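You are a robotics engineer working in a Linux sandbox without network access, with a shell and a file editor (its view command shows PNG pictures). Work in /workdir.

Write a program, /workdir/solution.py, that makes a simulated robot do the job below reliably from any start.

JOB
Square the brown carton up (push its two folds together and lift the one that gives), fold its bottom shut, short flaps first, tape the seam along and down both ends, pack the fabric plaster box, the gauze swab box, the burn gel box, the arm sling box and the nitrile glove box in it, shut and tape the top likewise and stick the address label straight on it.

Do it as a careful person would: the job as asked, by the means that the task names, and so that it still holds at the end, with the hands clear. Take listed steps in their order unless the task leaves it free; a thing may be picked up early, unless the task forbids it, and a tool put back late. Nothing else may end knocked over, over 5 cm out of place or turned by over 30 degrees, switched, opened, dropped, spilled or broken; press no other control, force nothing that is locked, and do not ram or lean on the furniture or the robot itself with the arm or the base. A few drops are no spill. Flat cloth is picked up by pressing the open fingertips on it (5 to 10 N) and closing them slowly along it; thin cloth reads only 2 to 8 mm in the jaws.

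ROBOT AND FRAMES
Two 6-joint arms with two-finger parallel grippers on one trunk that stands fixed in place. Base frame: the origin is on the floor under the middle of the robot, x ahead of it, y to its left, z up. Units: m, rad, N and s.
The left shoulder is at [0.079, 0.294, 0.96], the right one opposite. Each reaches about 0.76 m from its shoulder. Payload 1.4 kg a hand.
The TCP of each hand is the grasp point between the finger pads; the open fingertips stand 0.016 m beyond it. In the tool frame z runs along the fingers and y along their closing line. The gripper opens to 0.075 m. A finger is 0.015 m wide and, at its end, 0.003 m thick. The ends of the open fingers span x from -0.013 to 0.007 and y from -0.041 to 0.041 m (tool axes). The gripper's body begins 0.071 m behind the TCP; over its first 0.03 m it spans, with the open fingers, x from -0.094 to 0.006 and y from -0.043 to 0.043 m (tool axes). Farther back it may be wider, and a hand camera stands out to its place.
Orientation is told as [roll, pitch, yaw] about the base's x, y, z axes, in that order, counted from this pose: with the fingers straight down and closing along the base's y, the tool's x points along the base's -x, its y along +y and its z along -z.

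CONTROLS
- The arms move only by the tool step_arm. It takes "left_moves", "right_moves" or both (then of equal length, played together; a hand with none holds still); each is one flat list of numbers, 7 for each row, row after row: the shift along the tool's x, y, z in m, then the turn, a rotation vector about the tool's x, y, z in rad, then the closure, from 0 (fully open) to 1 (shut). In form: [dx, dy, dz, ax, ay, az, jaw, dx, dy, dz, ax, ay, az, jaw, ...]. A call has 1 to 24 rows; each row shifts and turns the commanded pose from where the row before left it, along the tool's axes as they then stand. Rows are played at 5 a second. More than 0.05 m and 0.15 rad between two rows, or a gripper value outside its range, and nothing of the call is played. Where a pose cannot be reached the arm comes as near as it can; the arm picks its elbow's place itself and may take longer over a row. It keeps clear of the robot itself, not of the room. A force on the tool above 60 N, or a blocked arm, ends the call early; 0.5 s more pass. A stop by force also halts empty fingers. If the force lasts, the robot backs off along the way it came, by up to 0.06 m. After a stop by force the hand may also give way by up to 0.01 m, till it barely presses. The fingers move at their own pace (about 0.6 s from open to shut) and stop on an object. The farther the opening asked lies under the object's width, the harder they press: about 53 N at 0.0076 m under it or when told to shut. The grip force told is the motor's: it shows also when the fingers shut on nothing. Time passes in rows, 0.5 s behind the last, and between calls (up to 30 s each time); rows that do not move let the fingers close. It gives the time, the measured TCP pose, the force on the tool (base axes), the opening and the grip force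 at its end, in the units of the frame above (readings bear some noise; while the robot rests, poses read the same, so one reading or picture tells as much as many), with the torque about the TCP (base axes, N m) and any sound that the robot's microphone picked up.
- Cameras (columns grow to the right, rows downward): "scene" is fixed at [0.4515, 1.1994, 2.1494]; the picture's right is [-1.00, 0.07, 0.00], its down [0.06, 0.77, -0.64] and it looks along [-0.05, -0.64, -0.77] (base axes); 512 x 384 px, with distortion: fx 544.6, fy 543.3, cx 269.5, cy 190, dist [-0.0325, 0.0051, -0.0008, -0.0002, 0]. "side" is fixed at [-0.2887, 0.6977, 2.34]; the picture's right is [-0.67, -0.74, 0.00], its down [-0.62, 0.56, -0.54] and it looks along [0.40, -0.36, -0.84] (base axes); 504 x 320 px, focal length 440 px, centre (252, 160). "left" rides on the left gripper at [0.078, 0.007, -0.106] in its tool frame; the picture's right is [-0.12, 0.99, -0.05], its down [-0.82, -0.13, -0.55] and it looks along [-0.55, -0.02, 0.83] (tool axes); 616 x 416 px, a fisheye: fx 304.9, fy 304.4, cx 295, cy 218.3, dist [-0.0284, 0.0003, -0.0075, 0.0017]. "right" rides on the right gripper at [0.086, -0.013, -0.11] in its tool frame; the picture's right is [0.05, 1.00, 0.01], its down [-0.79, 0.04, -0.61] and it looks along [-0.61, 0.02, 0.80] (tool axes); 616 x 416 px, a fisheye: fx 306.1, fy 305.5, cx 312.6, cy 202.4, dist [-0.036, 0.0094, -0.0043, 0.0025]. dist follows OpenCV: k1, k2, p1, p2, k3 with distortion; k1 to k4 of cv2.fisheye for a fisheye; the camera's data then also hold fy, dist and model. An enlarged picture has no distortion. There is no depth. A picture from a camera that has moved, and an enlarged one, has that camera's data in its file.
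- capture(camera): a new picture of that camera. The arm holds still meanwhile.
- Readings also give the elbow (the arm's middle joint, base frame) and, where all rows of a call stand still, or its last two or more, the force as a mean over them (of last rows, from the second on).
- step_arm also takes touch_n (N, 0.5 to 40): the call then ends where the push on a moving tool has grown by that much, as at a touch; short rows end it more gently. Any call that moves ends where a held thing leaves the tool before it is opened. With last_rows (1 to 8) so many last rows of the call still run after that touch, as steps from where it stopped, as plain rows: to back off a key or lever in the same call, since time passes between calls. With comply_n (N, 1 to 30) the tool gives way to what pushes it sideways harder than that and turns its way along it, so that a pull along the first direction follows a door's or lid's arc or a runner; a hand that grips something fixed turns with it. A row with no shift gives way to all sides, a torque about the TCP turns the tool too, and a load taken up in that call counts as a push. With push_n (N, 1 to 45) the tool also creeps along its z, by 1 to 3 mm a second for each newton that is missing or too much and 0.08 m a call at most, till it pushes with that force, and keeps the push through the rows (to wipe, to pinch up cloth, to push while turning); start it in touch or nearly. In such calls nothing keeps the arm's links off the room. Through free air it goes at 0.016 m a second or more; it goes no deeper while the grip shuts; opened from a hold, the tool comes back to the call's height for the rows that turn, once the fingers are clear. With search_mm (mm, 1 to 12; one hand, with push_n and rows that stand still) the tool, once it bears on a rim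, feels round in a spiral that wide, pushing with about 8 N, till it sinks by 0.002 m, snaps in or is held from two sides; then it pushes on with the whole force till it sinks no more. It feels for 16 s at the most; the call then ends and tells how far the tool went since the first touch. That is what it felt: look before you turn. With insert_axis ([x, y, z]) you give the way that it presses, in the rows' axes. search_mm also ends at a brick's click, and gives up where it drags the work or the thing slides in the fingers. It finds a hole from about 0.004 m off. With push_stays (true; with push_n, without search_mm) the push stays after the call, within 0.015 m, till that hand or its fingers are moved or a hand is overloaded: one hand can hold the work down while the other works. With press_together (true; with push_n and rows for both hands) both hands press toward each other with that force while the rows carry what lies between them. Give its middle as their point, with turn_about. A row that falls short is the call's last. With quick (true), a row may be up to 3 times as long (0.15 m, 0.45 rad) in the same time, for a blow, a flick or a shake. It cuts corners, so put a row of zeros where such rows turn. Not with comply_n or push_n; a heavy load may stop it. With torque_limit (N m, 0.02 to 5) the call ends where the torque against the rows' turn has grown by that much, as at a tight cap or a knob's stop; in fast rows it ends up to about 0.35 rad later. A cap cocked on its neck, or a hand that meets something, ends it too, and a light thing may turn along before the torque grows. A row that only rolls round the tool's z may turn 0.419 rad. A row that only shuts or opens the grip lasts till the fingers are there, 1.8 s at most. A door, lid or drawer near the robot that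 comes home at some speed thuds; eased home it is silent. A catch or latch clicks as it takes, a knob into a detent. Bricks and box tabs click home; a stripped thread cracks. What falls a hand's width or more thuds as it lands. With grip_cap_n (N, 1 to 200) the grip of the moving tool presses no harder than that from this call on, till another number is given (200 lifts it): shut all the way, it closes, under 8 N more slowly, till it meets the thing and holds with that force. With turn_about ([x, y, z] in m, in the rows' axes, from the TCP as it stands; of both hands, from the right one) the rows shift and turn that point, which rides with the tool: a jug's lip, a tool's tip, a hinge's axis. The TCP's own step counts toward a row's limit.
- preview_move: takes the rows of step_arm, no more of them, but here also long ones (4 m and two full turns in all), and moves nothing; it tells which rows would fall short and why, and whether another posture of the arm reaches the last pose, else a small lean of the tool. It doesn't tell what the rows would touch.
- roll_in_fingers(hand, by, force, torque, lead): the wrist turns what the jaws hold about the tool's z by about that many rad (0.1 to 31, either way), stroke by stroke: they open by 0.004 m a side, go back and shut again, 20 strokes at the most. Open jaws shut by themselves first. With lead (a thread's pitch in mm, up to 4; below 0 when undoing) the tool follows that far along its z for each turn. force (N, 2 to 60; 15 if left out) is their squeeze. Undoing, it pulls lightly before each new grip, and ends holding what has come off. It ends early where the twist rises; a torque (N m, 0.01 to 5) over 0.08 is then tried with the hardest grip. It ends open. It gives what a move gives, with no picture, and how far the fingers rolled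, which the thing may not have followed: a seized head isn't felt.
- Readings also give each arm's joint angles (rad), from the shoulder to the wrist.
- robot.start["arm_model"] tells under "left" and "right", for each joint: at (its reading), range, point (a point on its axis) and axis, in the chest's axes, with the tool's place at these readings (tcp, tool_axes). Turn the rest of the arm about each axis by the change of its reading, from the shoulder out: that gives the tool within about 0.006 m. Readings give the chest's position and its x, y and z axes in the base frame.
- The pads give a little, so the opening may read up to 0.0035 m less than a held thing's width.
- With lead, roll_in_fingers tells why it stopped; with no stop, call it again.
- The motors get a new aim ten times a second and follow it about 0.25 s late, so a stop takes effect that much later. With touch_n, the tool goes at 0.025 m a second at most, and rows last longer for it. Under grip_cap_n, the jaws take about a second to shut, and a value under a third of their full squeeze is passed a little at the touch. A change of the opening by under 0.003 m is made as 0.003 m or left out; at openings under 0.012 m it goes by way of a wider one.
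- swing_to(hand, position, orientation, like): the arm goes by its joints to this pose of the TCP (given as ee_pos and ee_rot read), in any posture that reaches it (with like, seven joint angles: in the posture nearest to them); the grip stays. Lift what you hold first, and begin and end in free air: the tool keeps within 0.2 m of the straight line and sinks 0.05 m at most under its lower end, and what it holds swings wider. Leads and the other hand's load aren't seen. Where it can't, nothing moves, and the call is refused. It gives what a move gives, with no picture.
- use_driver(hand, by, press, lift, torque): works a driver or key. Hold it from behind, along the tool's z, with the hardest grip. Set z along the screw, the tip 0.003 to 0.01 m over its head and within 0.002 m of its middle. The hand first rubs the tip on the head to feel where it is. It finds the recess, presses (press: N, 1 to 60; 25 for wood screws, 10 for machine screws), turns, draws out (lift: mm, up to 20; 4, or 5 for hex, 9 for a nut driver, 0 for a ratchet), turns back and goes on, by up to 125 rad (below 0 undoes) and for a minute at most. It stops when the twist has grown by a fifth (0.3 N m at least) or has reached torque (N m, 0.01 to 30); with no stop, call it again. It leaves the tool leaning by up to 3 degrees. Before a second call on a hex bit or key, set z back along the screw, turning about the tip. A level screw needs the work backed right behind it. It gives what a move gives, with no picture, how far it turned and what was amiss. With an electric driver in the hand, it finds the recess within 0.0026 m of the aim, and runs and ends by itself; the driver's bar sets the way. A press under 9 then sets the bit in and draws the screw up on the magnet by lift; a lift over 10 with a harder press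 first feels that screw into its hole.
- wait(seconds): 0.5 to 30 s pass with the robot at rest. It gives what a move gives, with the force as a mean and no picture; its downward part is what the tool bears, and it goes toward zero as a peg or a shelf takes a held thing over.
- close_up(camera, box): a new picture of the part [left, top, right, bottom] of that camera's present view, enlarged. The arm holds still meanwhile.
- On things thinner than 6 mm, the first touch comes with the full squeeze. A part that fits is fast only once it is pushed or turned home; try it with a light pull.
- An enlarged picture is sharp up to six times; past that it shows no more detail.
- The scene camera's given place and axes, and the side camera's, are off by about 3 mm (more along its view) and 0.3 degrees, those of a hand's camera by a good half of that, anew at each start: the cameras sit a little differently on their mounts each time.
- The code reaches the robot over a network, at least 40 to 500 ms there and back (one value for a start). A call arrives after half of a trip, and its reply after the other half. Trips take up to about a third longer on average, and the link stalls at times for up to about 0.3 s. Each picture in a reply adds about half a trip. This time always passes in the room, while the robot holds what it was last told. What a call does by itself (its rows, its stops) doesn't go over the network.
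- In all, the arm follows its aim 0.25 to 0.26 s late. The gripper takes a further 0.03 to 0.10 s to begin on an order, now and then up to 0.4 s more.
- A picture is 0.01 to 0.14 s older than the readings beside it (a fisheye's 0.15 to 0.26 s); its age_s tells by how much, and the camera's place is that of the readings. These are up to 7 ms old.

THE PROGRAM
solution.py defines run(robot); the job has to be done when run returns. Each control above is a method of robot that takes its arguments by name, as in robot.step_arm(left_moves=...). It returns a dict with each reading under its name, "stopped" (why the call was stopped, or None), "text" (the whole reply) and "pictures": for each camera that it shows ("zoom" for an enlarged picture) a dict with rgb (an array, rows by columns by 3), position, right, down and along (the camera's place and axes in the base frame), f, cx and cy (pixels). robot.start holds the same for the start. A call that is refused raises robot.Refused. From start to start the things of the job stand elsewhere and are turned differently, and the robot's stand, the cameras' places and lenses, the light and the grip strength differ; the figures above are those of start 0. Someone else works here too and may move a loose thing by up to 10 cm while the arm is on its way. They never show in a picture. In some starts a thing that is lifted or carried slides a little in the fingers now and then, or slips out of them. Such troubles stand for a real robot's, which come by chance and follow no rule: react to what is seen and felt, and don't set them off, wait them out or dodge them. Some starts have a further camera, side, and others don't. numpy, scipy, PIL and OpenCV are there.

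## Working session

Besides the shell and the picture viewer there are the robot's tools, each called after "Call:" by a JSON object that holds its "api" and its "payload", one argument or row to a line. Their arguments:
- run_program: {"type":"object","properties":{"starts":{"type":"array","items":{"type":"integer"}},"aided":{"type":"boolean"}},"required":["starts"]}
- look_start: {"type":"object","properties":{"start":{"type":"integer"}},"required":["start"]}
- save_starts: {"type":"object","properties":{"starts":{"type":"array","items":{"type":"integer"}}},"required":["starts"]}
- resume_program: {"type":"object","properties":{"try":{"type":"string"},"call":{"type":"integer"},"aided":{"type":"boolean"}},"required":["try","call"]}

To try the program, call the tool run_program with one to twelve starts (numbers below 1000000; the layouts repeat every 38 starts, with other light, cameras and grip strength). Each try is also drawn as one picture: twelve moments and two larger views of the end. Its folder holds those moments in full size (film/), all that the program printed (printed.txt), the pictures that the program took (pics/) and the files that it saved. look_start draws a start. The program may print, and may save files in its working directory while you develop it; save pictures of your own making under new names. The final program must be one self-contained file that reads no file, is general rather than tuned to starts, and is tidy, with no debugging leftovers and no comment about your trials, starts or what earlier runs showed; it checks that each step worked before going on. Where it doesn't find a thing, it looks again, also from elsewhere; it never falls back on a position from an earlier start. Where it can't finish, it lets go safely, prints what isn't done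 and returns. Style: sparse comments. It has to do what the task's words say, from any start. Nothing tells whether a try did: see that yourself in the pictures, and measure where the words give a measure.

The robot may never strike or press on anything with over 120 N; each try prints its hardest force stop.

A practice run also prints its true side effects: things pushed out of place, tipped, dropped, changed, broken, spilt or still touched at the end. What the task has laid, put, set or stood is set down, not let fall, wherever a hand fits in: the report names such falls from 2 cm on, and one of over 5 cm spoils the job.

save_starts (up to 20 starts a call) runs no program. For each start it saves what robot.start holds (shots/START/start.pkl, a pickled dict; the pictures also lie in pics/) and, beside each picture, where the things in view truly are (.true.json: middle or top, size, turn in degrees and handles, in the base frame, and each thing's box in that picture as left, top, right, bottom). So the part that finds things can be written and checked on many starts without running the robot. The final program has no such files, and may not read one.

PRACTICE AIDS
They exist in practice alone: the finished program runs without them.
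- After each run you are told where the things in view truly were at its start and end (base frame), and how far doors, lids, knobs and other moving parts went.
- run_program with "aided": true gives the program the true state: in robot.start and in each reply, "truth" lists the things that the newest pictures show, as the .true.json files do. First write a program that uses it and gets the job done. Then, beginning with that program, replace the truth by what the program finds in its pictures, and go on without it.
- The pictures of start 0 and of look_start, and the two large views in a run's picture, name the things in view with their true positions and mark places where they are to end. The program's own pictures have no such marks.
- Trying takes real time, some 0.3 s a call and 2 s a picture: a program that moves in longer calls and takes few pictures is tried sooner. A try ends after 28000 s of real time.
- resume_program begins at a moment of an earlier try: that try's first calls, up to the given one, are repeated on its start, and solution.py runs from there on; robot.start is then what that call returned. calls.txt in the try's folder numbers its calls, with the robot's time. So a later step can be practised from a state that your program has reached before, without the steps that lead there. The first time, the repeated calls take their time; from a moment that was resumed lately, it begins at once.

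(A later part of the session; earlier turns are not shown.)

Call:
{"api": "run_program", "payload": {
  "starts": [389,415,401,418,428,434,437,447,454],
  "aided": true
}}

```text
start 389: the program ran to its end; ended at 1835 s after 1035 calls; force stops 0; side effects: none; picture: runs/152_start389/film.png
truly, at the start (base frame, m): brown carton middle [0.347, 0.031, 0.752], turned -85.0 degrees; fabric plaster box middle [0.479, 0.33, 0.762], turned 124.0 degrees; brown carton inside top [0.303, 0.027, 0.828], turned -85.0 degrees; gauze swab box middle [0.313, 0.26, 0.768], turned 78.0 degrees; burn gel box middle [0.404, -0.518, 0.764], turned 91.0 degrees; arm sling box middle [0.313, 0.385, 0.764], turned 152.0 degrees; nitrile glove box middle [0.246, -0.513, 0.765], turned 6.0 degrees; address label middle [0.593, 0.217, 0.824], turned -95.0 degrees; red tape gun middle [0.384, -0.306, 0.778], turned -31.0 degrees; brown carton right wall middle [0.364, -0.153, 0.754], turned to 2.0 degrees (shut 90.0, open 0.0); brown carton back bottom flap middle [0.273, -0.126, 0.76], turned to 0.1 degrees (shut 90.0, open 0.0); brown carton back wall middle [0.361, -0.118, 0.76], turned to 178.0 degrees (shut 90.0, open 0.0); brown carton back top flap middle [0.449, -0.11, 0.76], turned to 0.0 degrees (shut 90.0, open 0.0)
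truly, at the end (base frame, m): brown carton middle [0.466, -0.062, 0.802], turned -54.0 degrees; fabric plaster box middle [0.432, -0.075, 0.804], turned -60.0 degrees; gauze swab box middle [0.468, -0.115, 0.776], turned 126.0 degrees; burn gel box middle [0.399, -0.042, 0.772], turned -54.0 degrees; arm sling box middle [0.408, -0.162, 0.772], turned -63.0 degrees; nitrile glove box middle [0.407, -0.16, 0.802], turned 117.0 degrees; address label middle [0.372, -0.133, 0.854], turned -144.0 degrees; red tape gun middle [0.385, -0.307, 0.778], turned -31.0 degrees; brown carton back wall middle [0.343, -0.154, 0.802], turned to 90.6 degrees (shut 90.0, open 0.0); brown carton back top flap middle [0.374, -0.131, 0.852], turned to 90.2 degrees (shut 90.0, open 0.0); brown carton right top flap middle [0.448, -0.167, 0.849], turned to 89.9 degrees (shut 90.0, open 0.0)
truly, parts that move: brown carton right wall turns from 90 (shut) to 0 (open) degrees: 2 at the start, 2 to 93 on the way, 89.4 at the end; brown carton back bottom flap turns from 90 (shut) to 0 (open) degrees: 0.1 at the start, -38.6 to 90.3 on the way, 90 at the end; brown carton back wall turns from 90 (shut) to 0 (open) degrees: 178 at the start, 45 to 178 on the way, 90.6 at the end; brown carton back top flap turns from 90 (shut) to 0 (open) degrees: 0 at the start, -6.3 to 90.3 on the way, 90.2 at the end; brown carton front bottom flap turns from 90 (shut) to 0 (open) degrees: 0 at the start, 0 to 90.2 on the way, 90 at the end; brown carton left wall turns from 90 (shut) to 0 (open) degrees: 2 at the start, 2 to 135 on the way, 89.4 at the end; brown carton left top flap turns from 90 (shut) to 0 (open) degrees: 0 at the start, 0 to 116.7 on the way, 89.9 at the end; brown carton left bottom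 flap turns from 90 (shut) to 0 (open) degrees: 0 at the start, 0 to 140.9 on the way, 89.7 at the end
DONE 1035 calls 3344 s 393 MB

start 415: the program ran to its end; ended at 1105 s after 708 calls; force stops 0; side effects: none; picture: runs/152_start415/film.png
truly, at the start (base frame, m): brown carton middle [0.508, 0.161, 0.75], turned -75.0 degrees; fabric plaster box middle [0.508, -0.338, 0.761], turned -114.0 degrees; brown carton inside top [0.465, 0.149, 0.827], turned -75.0 degrees; gauze swab box middle [0.424, 0.501, 0.766], turned 15.0 degrees; burn gel box middle [0.625, -0.316, 0.763], turned -109.0 degrees; arm sling box middle [0.577, 0.506, 0.763], turned 18.0 degrees; nitrile glove box middle [0.45, 0.351, 0.764], turned 92.0 degrees; address label middle [0.667, 0.426, 0.823], turned -89.0 degrees; red tape gun middle [0.608, -0.162, 0.777], turned -10.0 degrees; brown carton right bottom flap middle [0.474, -0.04, 0.753], turned to -0.0 degrees (shut 90.0, open 0.0)
truly, at the end (base frame, m): brown carton middle [0.583, 0.018, 0.875], turned 115.0 degrees; fabric plaster box middle [0.701, -0.348, 0.761], turned 150.0 degrees; brown carton inside top [0.513, -0.015, 0.919], turned 115.0 degrees; gauze swab box middle [0.424, 0.501, 0.766], turned 15.0 degrees; burn gel box middle [0.625, -0.316, 0.763], turned -109.0 degrees; arm sling box middle [0.577, 0.506, 0.763], turned 18.0 degrees; nitrile glove box middle [0.474, 0.434, 0.764], turned 101.0 degrees; address label middle [0.667, 0.426, 0.823], turned -89.0 degrees; red tape gun middle [0.478, -0.339, 0.777], turned -58.0 degrees
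truly, parts that move: brown carton right bottom flap turns from 90 (shut) to 0 (open) degrees: -0 at the start, -0 to 137.1 on the way, 90 at the end; brown carton left bottom flap turns from 90 (shut) to 0 (open) degrees: 0 at the start, 0 to 139.3 on the way, 90 at the end; brown carton left wall turns from 90 (shut) to 0 (open) degrees: 2 at the start, 2 to 135 on the way, 87.4 at the end; brown carton front bottom flap turns from 90 (shut) to 0 (open) degrees: 0 at the start, 0 to 90.3 on the way, 90.2 at the end; brown carton left top flap turns from 90 (shut) to 0 (open) degrees: 0 at the start, 0 to 0 on the way, 0 at the end; brown carton front top flap turns from 90 (shut) to 0 (open) degrees: 0 at the start, -1.4 to 1.3 on the way, 0.4 at the end; brown carton back bottom flap turns from 90 (shut) to 0 (open) degrees: 0 at the start, -8.6 to 90.3 on the way, 90.3 at the end; brown carton back wall turns from 90 (shut) to 0 (open) degrees: 178 at the start, 45 to 178 on the way, 92.6 at the end
trouble: a pose was out of reach
  447 play:220<reach:181<brace:167<lay_strip:196<tape_seam:211<persist:29
trouble: a pose was out of reach
  573 play:220<reach:181<brace:167<lay_strip:196<tape_seam:211<persist:29
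trouble: there is no room to take hold of the far flap
  630 draw_again:205<tape_seam:210<persist:29
trouble: there is no room to take hold of the far flap
  665 draw_again:205<tape_seam:210<persist:29
trouble: there is no room to take hold of the far flap
  702 draw_again:205<tape_seam:210<persist:29
FAILED tape the bottom 708 there is no room to take hold of the far flap draw_again:205<tape_seam:210<persist:29

start 401: the program ran to its end; ended at 2370 s after 1229 calls; force stops 0; side effects: none; picture: runs/152_start401/film.png
truly, at the start (base frame, m): brown carton middle [0.421, -0.008, 0.737], turned -103.0 degrees; fabric plaster box middle [0.419, 0.31, 0.748], turned -104.0 degrees; brown carton inside top [0.377, 0.002, 0.814], turned -103.0 degrees; gauze swab box middle [0.188, -0.46, 0.753], turned -7.0 degrees; burn gel box middle [0.431, -0.57, 0.75], turned -36.0 degrees; arm sling box middle [0.365, 0.18, 0.75], turned 29.0 degrees; nitrile glove box middle [0.643, 0.294, 0.751], turned 163.0 degrees; address label middle [0.503, 0.191, 0.81], turned -103.0 degrees; red tape gun middle [0.35, -0.349, 0.764], turned -55.0 degrees; brown carton right wall middle [0.379, -0.189, 0.739], turned to 2.0 degrees (shut 90.0, open 0.0); brown carton right top flap middle [0.462, -0.207, 0.739], turned to -0.0 degrees (shut 90.0, open 0.0); brown carton right bottom flap middle [0.297, -0.17, 0.739], turned to -0.0 degrees (shut 90.0, open 0.0); brown carton back wall middle [0.387, -0.154, 0.746], turned to 178.0 degrees (shut 90.0, open 0.0); label feeder middle [0.538, 0.184, 0.773], turned -103.0 degrees; brown carton back top flap middle [0.474, -0.174, 0.746], turned to 0.0 degrees (shut 90.0, open 0.0); brown carton back bottom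 flap middle [0.301, -0.135, 0.746], turned to 0.1 degrees (shut 90.0, open 0.0)
truly, at the end (base frame, m): brown carton middle [0.458, -0.083, 0.788], turned -56.0 degrees; address label middle [0.428, -0.108, 0.84], turned -146.0 degrees; red tape gun middle [0.347, -0.352, 0.764], turned -53.0 degrees; brown carton back wall middle [0.334, -0.174, 0.788], turned to 91.9 degrees (shut 90.0, open 0.0); brown carton back top flap middle [0.366, -0.152, 0.838], turned to 90.1 degrees (shut 90.0, open 0.0); brown carton right top flap middle [0.437, -0.19, 0.834], turned to 89.9 degrees (shut 90.0, open 0.0); brown carton right wall middle [0.459, -0.221, 0.788], turned to 88.1 degrees (shut 90.0, open 0.0)
truly, parts that move: brown carton right wall turns from 90 (shut) to 0 (open) degrees: 2 at the start, 2 to 135 on the way, 88.1 at the end; brown carton right top flap turns from 90 (shut) to 0 (open) degrees: -0 at the start, -7.2 to 110.1 on the way, 89.9 at the end; brown carton right bottom flap turns from 90 (shut) to 0 (open) degrees: -0 at the start, -0 to 126.8 on the way, 89.7 at the end; brown carton back wall turns from 90 (shut) to 0 (open) degrees: 178 at the start, 45 to 178 on the way, 91.9 at the end; brown carton back top flap turns from 90 (shut) to 0 (open) degrees: 0 at the start, -10.1 to 90.3 on the way, 90.1 at the end; brown carton back bottom flap turns from 90 (shut) to 0 (open) degrees: 0.1 at the start, -18.8 to 90.3 on the way, 90 at the end; brown carton left bottom flap turns from 90 (shut) to 0 (open) degrees: 0 at the start, 0 to 141.3 on the way, 89.7 at the end; brown carton left wall turns from 90 (shut) to 0 (open) degrees: 2 at the start, 2 to 135 on the way, 88.1 at the end
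trouble: there is no room to push the carton's folds
  142 __init__:59<push_folds:140<square:170<square_up:122<persist:29
trouble: the carton is no longer where it was
  806 confirm:183<press_short_flaps:60<fold_short_flaps:81<persist:29
trouble: a move was stopped: stopped in row 13 (right hand): the held thing left the tool; the commanded pose is now the measured one
  978 play:217<travel:149<lay_strip:180<tape_seam:211<persist:29
DONE 1229 calls 4018 s 335 MB

start 418: the program ran to its end; ended at 2185 s after 1179 calls; force stops 0; side effects: none; picture: runs/152_start418/film.png
truly, at the start (base frame, m): brown carton middle [0.415, 0.091, 0.74], turned -69.0 degrees; fabric plaster box middle [0.446, 0.379, 0.75], turned -99.0 degrees; brown carton inside top [0.373, 0.074, 0.817], turned -69.0 degrees; gauze swab box middle [0.354, 0.388, 0.756], turned 35.0 degrees; burn gel box middle [0.478, -0.474, 0.752], turned 118.0 degrees; arm sling box middle [0.714, -0.366, 0.752], turned 98.0 degrees; nitrile glove box middle [0.36, 0.313, 0.753], turned -158.0 degrees; address label middle [0.546, 0.411, 0.813], turned -58.0 degrees; brown carton back bottom flap middle [0.386, -0.081, 0.748], turned to 0.0 degrees (shut 90.0, open 0.0); brown carton front bottom flap middle [0.332, 0.059, 0.74], turned to 0.0 degrees (shut 90.0, open 0.0); brown carton left bottom flap middle [0.323, 0.093, 0.747], turned to 0.0 degrees (shut 90.0, open 0.0); brown carton back wall middle [0.469, -0.049, 0.748], turned to 178.0 degrees (shut 90.0, open 0.0); brown carton left wall middle [0.402, 0.124, 0.747], turned to 2.0 degrees (shut 90.0, open 0.0); brown carton left top flap middle [0.481, 0.155, 0.747], turned to 0.0 degrees (shut 90.0, open 0.0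); brown carton back top flap middle [0.552, -0.016, 0.748], turned to 0.0 degrees (shut 90.0, open 0.0); brown carton front top flap middle [0.498, 0.123, 0.74], turned to 0.0 degrees (shut 90.0, open 0.0)
truly, at the end (base frame, m): brown carton middle [0.479, 0.206, 0.79], turned -56.0 degrees; fabric plaster box middle [0.421, 0.108, 0.757], turned -66.0 degrees; brown carton inside top [0.415, 0.163, 0.745], turned -56.0 degrees; gauze swab box middle [0.479, 0.145, 0.763], turned 131.0 degrees; burn gel box middle [0.417, 0.114, 0.784], turned -66.0 degrees; arm sling box middle [0.421, 0.221, 0.759], turned -58.0 degrees; nitrile glove box middle [0.445, 0.187, 0.793], turned -52.0 degrees; address label middle [0.388, 0.141, 0.843], turned -146.0 degrees; brown carton left wall middle [0.354, 0.254, 0.79], turned to 88.2 degrees (shut 90.0, open 0.0); brown carton left top flap middle [0.376, 0.223, 0.837], turned to 89.8 degrees (shut 90.0, open 0.0); brown carton left bottom flap middle [0.376, 0.223, 0.743], turned to 89.7 degrees (shut 90.0, open 0.0); brown carton front top flap middle [0.447, 0.184, 0.841], turned to 90.1 degrees (shut 90.0, open 0.0)
truly, parts that move: brown carton back bottom flap turns from 90 (shut) to 0 (open) degrees: 0 at the start, -11.8 to 90.3 on the way, 89.9 at the end; brown carton front bottom flap turns from 90 (shut) to 0 (open) degrees: 0 at the start, 0 to 90.3 on the way, 89.9 at the end; brown carton left bottom flap turns from 90 (shut) to 0 (open) degrees: 0 at the start, 0 to 149.5 on the way, 89.7 at the end; brown carton back wall turns from 90 (shut) to 0 (open) degrees: 178 at the start, 45 to 178 on the way, 91.8 at the end; brown carton left wall turns from 90 (shut) to 0 (open) degrees: 2 at the start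, 2 to 135 on the way, 88.2 at the end; brown carton left top flap turns from 90 (shut) to 0 (open) degrees: 0 at the start, 0 to 118.2 on the way, 89.8 at the end; brown carton back top flap turns from 90 (shut) to 0 (open) degrees: 0 at the start, -6.5 to 90.3 on the way, 90.1 at the end; brown carton front top flap turns from 90 (shut) to 0 (open) degrees: 0 at the start, 0 to 90.3 on the way, 90.1 at the end
trouble: the burn gel box is no longer where it was
  140 confirm:183<take:48<relay:143<put_aside:168<passes:89<make_room:113<pe
DONE 1179 calls 3561 s 330 MB

start 428: the program ran to its end; ended at 1873 s after 1085 calls; force stops 0; side effects: none; picture: runs/152_start428/film.png
truly, at the start (base frame, m): brown carton middle [0.481, 0.203, 0.746], turned -79.0 degrees; fabric plaster box middle [0.456, 0.537, 0.757], turned -111.0 degrees; brown carton inside top [0.437, 0.194, 0.823], turned -79.0 degrees; gauze swab box middle [0.34, 0.413, 0.763], turned -79.0 degrees; burn gel box middle [0.731, -0.268, 0.759], turned -37.0 degrees; arm sling box middle [0.548, 0.401, 0.759], turned -46.0 degrees; nitrile glove box middle [0.517, -0.263, 0.76], turned 75.0 degrees; address label middle [0.578, 0.542, 0.819], turned -71.0 degrees; brown carton back bottom flap middle [0.423, 0.039, 0.755], turned to 0.0 degrees (shut 90.0, open 0.0); brown carton left bottom flap middle [0.391, 0.221, 0.753], turned to 0.0 degrees (shut 90.0, open 0.0); brown carton front bottom flap middle [0.394, 0.186, 0.746], turned to 0.0 degrees (shut 90.0, open 0.0); brown carton back wall middle [0.51, 0.056, 0.755], turned to 178.0 degrees (shut 90.0, open 0.0); brown carton left wall middle [0.474, 0.237, 0.753], turned to 2.0 degrees (shut 90.0, open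 0.0); brown carton back top flap middle [0.597, 0.073, 0.755], turned to 0.0 degrees (shut 90.0, open 0.0); brown carton left top flap middle [0.557, 0.254, 0.753], turned to 0.0 degrees (shut 90.0, open 0.0); red tape gun middle [0.596, -0.101, 0.773], turned 11.0 degrees
truly, at the end (base frame, m): brown carton middle [0.548, 0.199, 0.797], turned -45.0 degrees; fabric plaster box middle [0.499, 0.097, 0.794], turned -55.0 degrees; brown carton inside top [0.494, 0.145, 0.752], turned -45.0 degrees; gauze swab box middle [0.558, 0.144, 0.771], turned 139.0 degrees; burn gel box middle [0.513, 0.18, 0.801], turned 128.0 degrees; arm sling box middle [0.507, 0.087, 0.766], turned 125.0 degrees; nitrile glove box middle [0.484, 0.206, 0.767], turned 125.0 degrees; address label middle [0.468, 0.118, 0.849], turned -135.0 degrees
truly, parts that move: brown carton back bottom flap turns from 90 (shut) to 0 (open) degrees: 0 at the start, -9.8 to 90.3 on the way, 90 at the end; brown carton left bottom flap turns from 90 (shut) to 0 (open) degrees: 0 at the start, 0 to 147.4 on the way, 89.7 at the end; brown carton front bottom flap turns from 90 (shut) to 0 (open) degrees: 0 at the start, -0.5 to 90.3 on the way, 90 at the end; brown carton back wall turns from 90 (shut) to 0 (open) degrees: 178 at the start, 45 to 178 on the way, 90.3 at the end; brown carton left wall turns from 90 (shut) to 0 (open) degrees: 2 at the start, 2 to 135 on the way, 89.7 at the end; brown carton back top flap turns from 90 (shut) to 0 (open) degrees: 0 at the start, -5.4 to 90.3 on the way, 90.2 at the end; brown carton left top flap turns from 90 (shut) to 0 (open) degrees: 0 at the start, 0 to 112.5 on the way, 89.9 at the end; brown carton front top flap turns from 90 (shut) to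 0 (open) degrees: 0 at the start, -1.5 to 90.3 on the way, 90.2 at the end
DONE 1085 calls 3131 s 345 MB

start 434: the program ran to its end; ended at 1836 s after 1149 calls; force stops 0; side effects: none; picture: runs/152_start434/film.png
truly, at the start (base frame, m): brown carton middle [0.454, 0.235, 0.751], turned -91.0 degrees; fabric plaster box middle [0.422, 0.451, 0.762], turned 105.0 degrees; brown carton inside top [0.409, 0.235, 0.828], turned -91.0 degrees; gauze swab box middle [0.509, -0.315, 0.768], turned 16.0 degrees; burn gel box middle [0.378, 0.527, 0.764], turned 10.0 degrees; arm sling box middle [0.653, -0.346, 0.764], turned -113.0 degrees; nitrile glove box middle [0.313, 0.445, 0.765], turned 93.0 degrees; address label middle [0.574, 0.424, 0.824], turned -109.0 degrees; brown carton right bottom flap middle [0.366, 0.051, 0.753], turned to -0.0 degrees (shut 90.0, open 0.0); brown carton back bottom flap middle [0.362, 0.086, 0.76], turned to 0.0 degrees (shut 90.0, open 0.0); brown carton back wall middle [0.451, 0.085, 0.76], turned to 178.0 degrees (shut 90.0, open 0.0); brown carton front bottom flap middle [0.365, 0.236, 0.751], turned to 0.0 degrees (shut 90.0, open 0.0); brown carton back top flap middle [0.54, 0.083, 0.76], turned to 0.0 degrees (shut 90.0, open 0.0); brown carton left bottom flap middle [0.369, 0.271, 0.757], turned to 0.0 degrees (shut 90.0, open 0.0); red tape gun middle [0.492, -0.16, 0.778], turned -1.0 degrees; brown carton left wall middle [0.454, 0.27, 0.757], turned to 2.0 degrees (shut 90.0, open 0.0)
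truly, at the end (base frame, m): brown carton middle [0.478, 0.146, 0.801], turned -45.0 degrees; fabric plaster box middle [0.443, 0.034, 0.769], turned -34.0 degrees; brown carton inside top [0.424, 0.092, 0.757], turned -45.0 degrees; gauze swab box middle [0.425, 0.15, 0.775], turned 126.0 degrees; burn gel box middle [0.437, 0.035, 0.797], turned 127.0 degrees; arm sling box middle [0.457, 0.112, 0.806], turned -50.0 degrees; nitrile glove box middle [0.488, 0.083, 0.772], turned -37.0 degrees; address label middle [0.398, 0.067, 0.854], turned -135.0 degrees; brown carton left wall middle [0.345, 0.17, 0.802], turned to 89.2 degrees (shut 90.0, open 0.0); brown carton left top flap middle [0.373, 0.143, 0.848], turned to 89.9 degrees (shut 90.0, open 0.0)
truly, parts that move: brown carton right bottom flap turns from 90 (shut) to 0 (open) degrees: -0 at the start, -0 to 142.1 on the way, 89.8 at the end; brown carton back bottom flap turns from 90 (shut) to 0 (open) degrees: 0 at the start, -12.1 to 90.3 on the way, 90 at the end; brown carton back wall turns from 90 (shut) to 0 (open) degrees: 178 at the start, 45 to 178 on the way, 90.8 at the end; brown carton front bottom flap turns from 90 (shut) to 0 (open) degrees: 0 at the start, 0 to 90.3 on the way, 90 at the end; brown carton back top flap turns from 90 (shut) to 0 (open) degrees: 0 at the start, -6.6 to 90.3 on the way, 90.2 at the end; brown carton left bottom flap turns from 90 (shut) to 0 (open) degrees: 0 at the start, 0 to 148.6 on the way, 89.7 at the end; brown carton left wall turns from 90 (shut) to 0 (open) degrees: 2 at the start, 2 to 135 on the way, 89.2 at the end; brown carton left top flap turns from 90 (shut) to 0 (open) degrees: 0 at the start, 0 to 133.4 on the way, 89.9 at the end
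trouble: a finger slipped off a fold
  197 open:108<push_folds:143<square:170<square_up:122<persist:29
DONE 1149 calls 3054 s 331 MB

start 437: the program ran to its end; ended at 1949 s after 1100 calls; force stops 0; side effects: none; picture: runs/152_start437/film.png
truly, at the start (base frame, m): brown carton middle [0.376, -0.001, 0.743], turned -98.0 degrees; fabric plaster box middle [0.458, 0.245, 0.754], turned -146.0 degrees; brown carton inside top [0.332, 0.005, 0.819], turned -98.0 degrees; gauze swab box middle [0.356, 0.166, 0.76], turned -32.0 degrees; burn gel box middle [0.407, -0.564, 0.756], turned 115.0 degrees; arm sling box middle [0.353, 0.29, 0.756], turned -57.0 degrees; nitrile glove box middle [0.184, -0.506, 0.757], turned 165.0 degrees; address label middle [0.574, 0.154, 0.816], turned -75.0 degrees; red tape gun middle [0.339, -0.373, 0.77], turned 1.0 degrees; brown carton right bottom flap middle [0.266, -0.173, 0.745], turned to -0.0 degrees (shut 90.0, open 0.0); brown carton right wall middle [0.35, -0.185, 0.745], turned to 2.0 degrees (shut 90.0, open 0.0); brown carton right top flap middle [0.434, -0.196, 0.745], turned to -0.0 degrees (shut 90.0, open 0.0); brown carton back bottom flap middle [0.267, -0.137, 0.752], turned to 0.0 degrees (shut 90.0, open 0.0); brown carton back wall middle [0.355, -0.15, 0.752], turned to 178.0 degrees (shut 90.0, open 0.0); brown carton back top flap middle [0.443, -0.162, 0.752], turned to 0.0 degrees (shut 90.0, open 0.0)
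truly, at the end (base frame, m): brown carton middle [0.457, -0.137, 0.793], turned -64.0 degrees; fabric plaster box middle [0.384, -0.228, 0.761], turned -64.0 degrees; brown carton inside top [0.388, -0.17, 0.749], turned -64.0 degrees; gauze swab box middle [0.447, -0.187, 0.767], turned 119.0 degrees; burn gel box middle [0.419, -0.152, 0.797], turned -57.0 degrees; arm sling box middle [0.408, -0.115, 0.763], turned 105.0 degrees; nitrile glove box middle [0.381, -0.217, 0.789], turned -72.0 degrees; address label middle [0.424, -0.156, 0.846], turned -154.0 degrees; red tape gun middle [0.354, -0.387, 0.77], turned 1.0 degrees; brown carton back wall middle [0.32, -0.208, 0.793], turned to 91.8 degrees (shut 90.0, open 0.0); brown carton back top flap middle [0.355, -0.191, 0.844], turned to 90.1 degrees (shut 90.0, open 0.0); brown carton right top flap middle [0.42, -0.239, 0.84], turned to 89.9 degrees (shut 90.0, open 0.0); brown carton right wall middle [0.437, -0.273, 0.793], turned to 88.2 degrees (shut 90.0, open 0.0); brown carton right bottom flap middle [0.42, -0.239, 0.746], turned to 89.7 degrees (shut 90.0, open 0.0); brown carton back bottom flap middle [0.355, -0.191, 0.743], turned to 90.0 degrees (shut 90.0, open 0.0)
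truly, parts that move: brown carton right bottom flap turns from 90 (shut) to 0 (open) degrees: -0 at the start, -0 to 113.2 on the way, 89.7 at the end; brown carton right wall turns from 90 (shut) to 0 (open) degrees: 2 at the start, 2 to 92.4 on the way, 88.2 at the end; brown carton right top flap turns from 90 (shut) to 0 (open) degrees: -0 at the start, -1.5 to 108.1 on the way, 89.9 at the end; brown carton back bottom flap turns from 90 (shut) to 0 (open) degrees: 0 at the start, -21.3 to 90.3 on the way, 90 at the end; brown carton back wall turns from 90 (shut) to 0 (open) degrees: 178 at the start, 45 to 178 on the way, 91.8 at the end; brown carton back top flap turns from 90 (shut) to 0 (open) degrees: 0 at the start, -14 to 90.3 on the way, 90.1 at the end; brown carton left bottom flap turns from 90 (shut) to 0 (open) degrees: 0 at the start, 0 to 126.5 on the way, 89.7 at the end; brown carton left wall turns from 90 (shut) to 0 (open) degrees: 2 at the start, 2 to 135 on the way, 88.2 at the end
trouble: the arm sling box has slipped out of the fingers
  655 withdraw:187<take:59<fetch:177<bring:185<pack_one:70<persist:29
trouble: the left arm finds no free way
  785 travel:155<hover:176<press_short_flaps:59<fold_short_flaps:81<persist:
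DONE 1100 calls 3377 s 343 MB

start 447: the program ran to its end; ended at 2273 s after 1197 calls; force stops 0; side effects: none; picture: runs/152_start447/film.png
truly, at the start (base frame, m): brown carton middle [0.449, 0.21, 0.734], turned -76.0 degrees; fabric plaster box middle [0.286, 0.416, 0.745], turned -41.0 degrees; brown carton inside top [0.406, 0.199, 0.81], turned -76.0 degrees; gauze swab box middle [0.723, -0.242, 0.751], turned 139.0 degrees; burn gel box middle [0.344, 0.506, 0.747], turned -7.0 degrees; arm sling box middle [0.463, -0.291, 0.747], turned -99.0 degrees; nitrile glove box middle [0.435, 0.386, 0.748], turned -13.0 degrees; address label middle [0.513, 0.478, 0.807], turned -76.0 degrees; brown carton back bottom flap middle [0.399, 0.043, 0.743], turned to 0.0 degrees (shut 90.0, open 0.0); brown carton front bottom flap middle [0.363, 0.188, 0.734], turned to 0.0 degrees (shut 90.0, open 0.0); brown carton back wall middle [0.485, 0.064, 0.743], turned to 178.0 degrees (shut 90.0, open 0.0); brown carton left bottom flap middle [0.358, 0.223, 0.74], turned to 0.0 degrees (shut 90.0, open 0.0); brown carton left wall middle [0.441, 0.244, 0.74], turned to 2.0 degrees (shut 90.0, open 0.0); brown carton back top flap middle [0.571, 0.086, 0.743], turned to 0.0 degrees (shut 90.0, open 0.0); red tape gun middle [0.554, -0.133, 0.761], turned 18.0 degrees; brown carton front top flap middle [0.535, 0.231, 0.734], turned to 0.0 degrees (shut 90.0, open 0.0)
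truly, at the end (base frame, m): brown carton middle [0.523, 0.167, 0.784], turned -46.0 degrees; fabric plaster box middle [0.487, 0.054, 0.752], turned 147.0 degrees; brown carton inside top [0.468, 0.114, 0.74], turned -46.0 degrees; gauze swab box middle [0.47, 0.172, 0.758], turned -55.0 degrees; burn gel box middle [0.481, 0.064, 0.78], turned 127.0 degrees; arm sling box middle [0.504, 0.137, 0.789], turned -52.0 degrees; nitrile glove box middle [0.529, 0.107, 0.755], turned 143.0 degrees; address label middle [0.446, 0.086, 0.837], turned -135.0 degrees; label feeder middle [0.546, 0.486, 0.769], turned -76.0 degrees; brown carton left wall middle [0.391, 0.192, 0.784], turned to 88.1 degrees (shut 90.0, open 0.0)
truly, parts that move: brown carton back bottom flap turns from 90 (shut) to 0 (open) degrees: 0 at the start, -13.1 to 90.3 on the way, 90 at the end; brown carton front bottom flap turns from 90 (shut) to 0 (open) degrees: 0 at the start, 0 to 90.3 on the way, 90 at the end; brown carton back wall turns from 90 (shut) to 0 (open) degrees: 178 at the start, 45 to 178 on the way, 91.9 at the end; brown carton left bottom flap turns from 90 (shut) to 0 (open) degrees: 0 at the start, 0 to 147.4 on the way, 89.7 at the end; brown carton left wall turns from 90 (shut) to 0 (open) degrees: 2 at the start, 2 to 135 on the way, 88.1 at the end; brown carton back top flap turns from 90 (shut) to 0 (open) degrees: 0 at the start, -6.8 to 90.3 on the way, 90.1 at the end; brown carton front top flap turns from 90 (shut) to 0 (open) degrees: 0 at the start, -1.7 to 90.3 on the way, 90.1 at the end; brown carton left top flap turns from 90 (shut) to 0 (open) degrees: 0 at the start, 0 to 127.6 on the way, 89.8 at the end
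trouble: the fabric plaster box was not gripped
  584 take:56<relay:143<put_aside:168<fetch:179<bring:185<pack_one:70<persis
DONE 1197 calls 3597 s 352 MB

start 454: the program ran to its end; ended at 1727 s after 1146 calls; force stops 0; side effects: none; picture: runs/152_start454/film.png
truly, at the start (base frame, m): brown carton middle [0.477, 0.045, 0.746], turned -96.0 degrees; fabric plaster box middle [0.436, 0.368, 0.756], turned -91.0 degrees; brown carton inside top [0.433, 0.05, 0.823], turned -96.0 degrees; gauze swab box middle [0.595, 0.281, 0.762], turned 157.0 degrees; burn gel box middle [0.487, -0.476, 0.758], turned 37.0 degrees; arm sling box middle [0.417, 0.236, 0.758], turned -175.0 degrees; nitrile glove box middle [0.638, -0.485, 0.759], turned 24.0 degrees; address label middle [0.736, 0.262, 0.819], turned -88.0 degrees; red tape gun middle [0.564, -0.317, 0.773], turned 2.0 degrees; brown carton right bottom flap middle [0.374, -0.13, 0.748], turned to -0.0 degrees (shut 90.0, open 0.0); brown carton right wall middle [0.458, -0.139, 0.748], turned to 2.0 degrees (shut 90.0, open 0.0)
truly, at the end (base frame, m): brown carton middle [0.526, 0.066, 0.796], turned -35.0 degrees; nitrile glove box middle [0.5, 0.03, 0.799], turned 137.0 degrees; address label middle [0.458, -0.029, 0.849], turned -126.0 degrees
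truly, parts that move: brown carton right bottom flap turns from 90 (shut) to 0 (open) degrees: -0 at the start, -0 to 130.7 on the way, 89.7 at the end; brown carton right wall turns from 90 (shut) to 0 (open) degrees: 2 at the start, 2 to 92.4 on the way, 90.2 at the end; brown carton back bottom flap turns from 90 (shut) to 0 (open) degrees: 0 at the start, -9.3 to 90.3 on the way, 90 at the end; brown carton back wall turns from 90 (shut) to 0 (open) degrees: 178 at the start, 45 to 178 on the way, 89.8 at the end; brown carton left bottom flap turns from 90 (shut) to 0 (open) degrees: 0 at the start, 0 to 145.9 on the way, 89.7 at the end; brown carton front bottom flap turns from 90 (shut) to 0 (open) degrees: 0 at the start, 0 to 90.3 on the way, 90 at the end; brown carton left wall turns from 90 (shut) to 0 (open) degrees: 2 at the start, 2 to 135 on the way, 90.2 at the end; brown carton left top flap turns from 90 (shut) to 0 (open) degrees: 0 at the start, 0 to 145.6 on the way, 89.9 at the end
trouble: a move was stopped: stopped in row 12 (right hand): the held thing left the tool; the commanded pose is now the measured one
  852 play:217<travel:149<lay_strip:180<tape_seam:211<persist:29
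DONE 1146 calls 2983 s 339 MB
```

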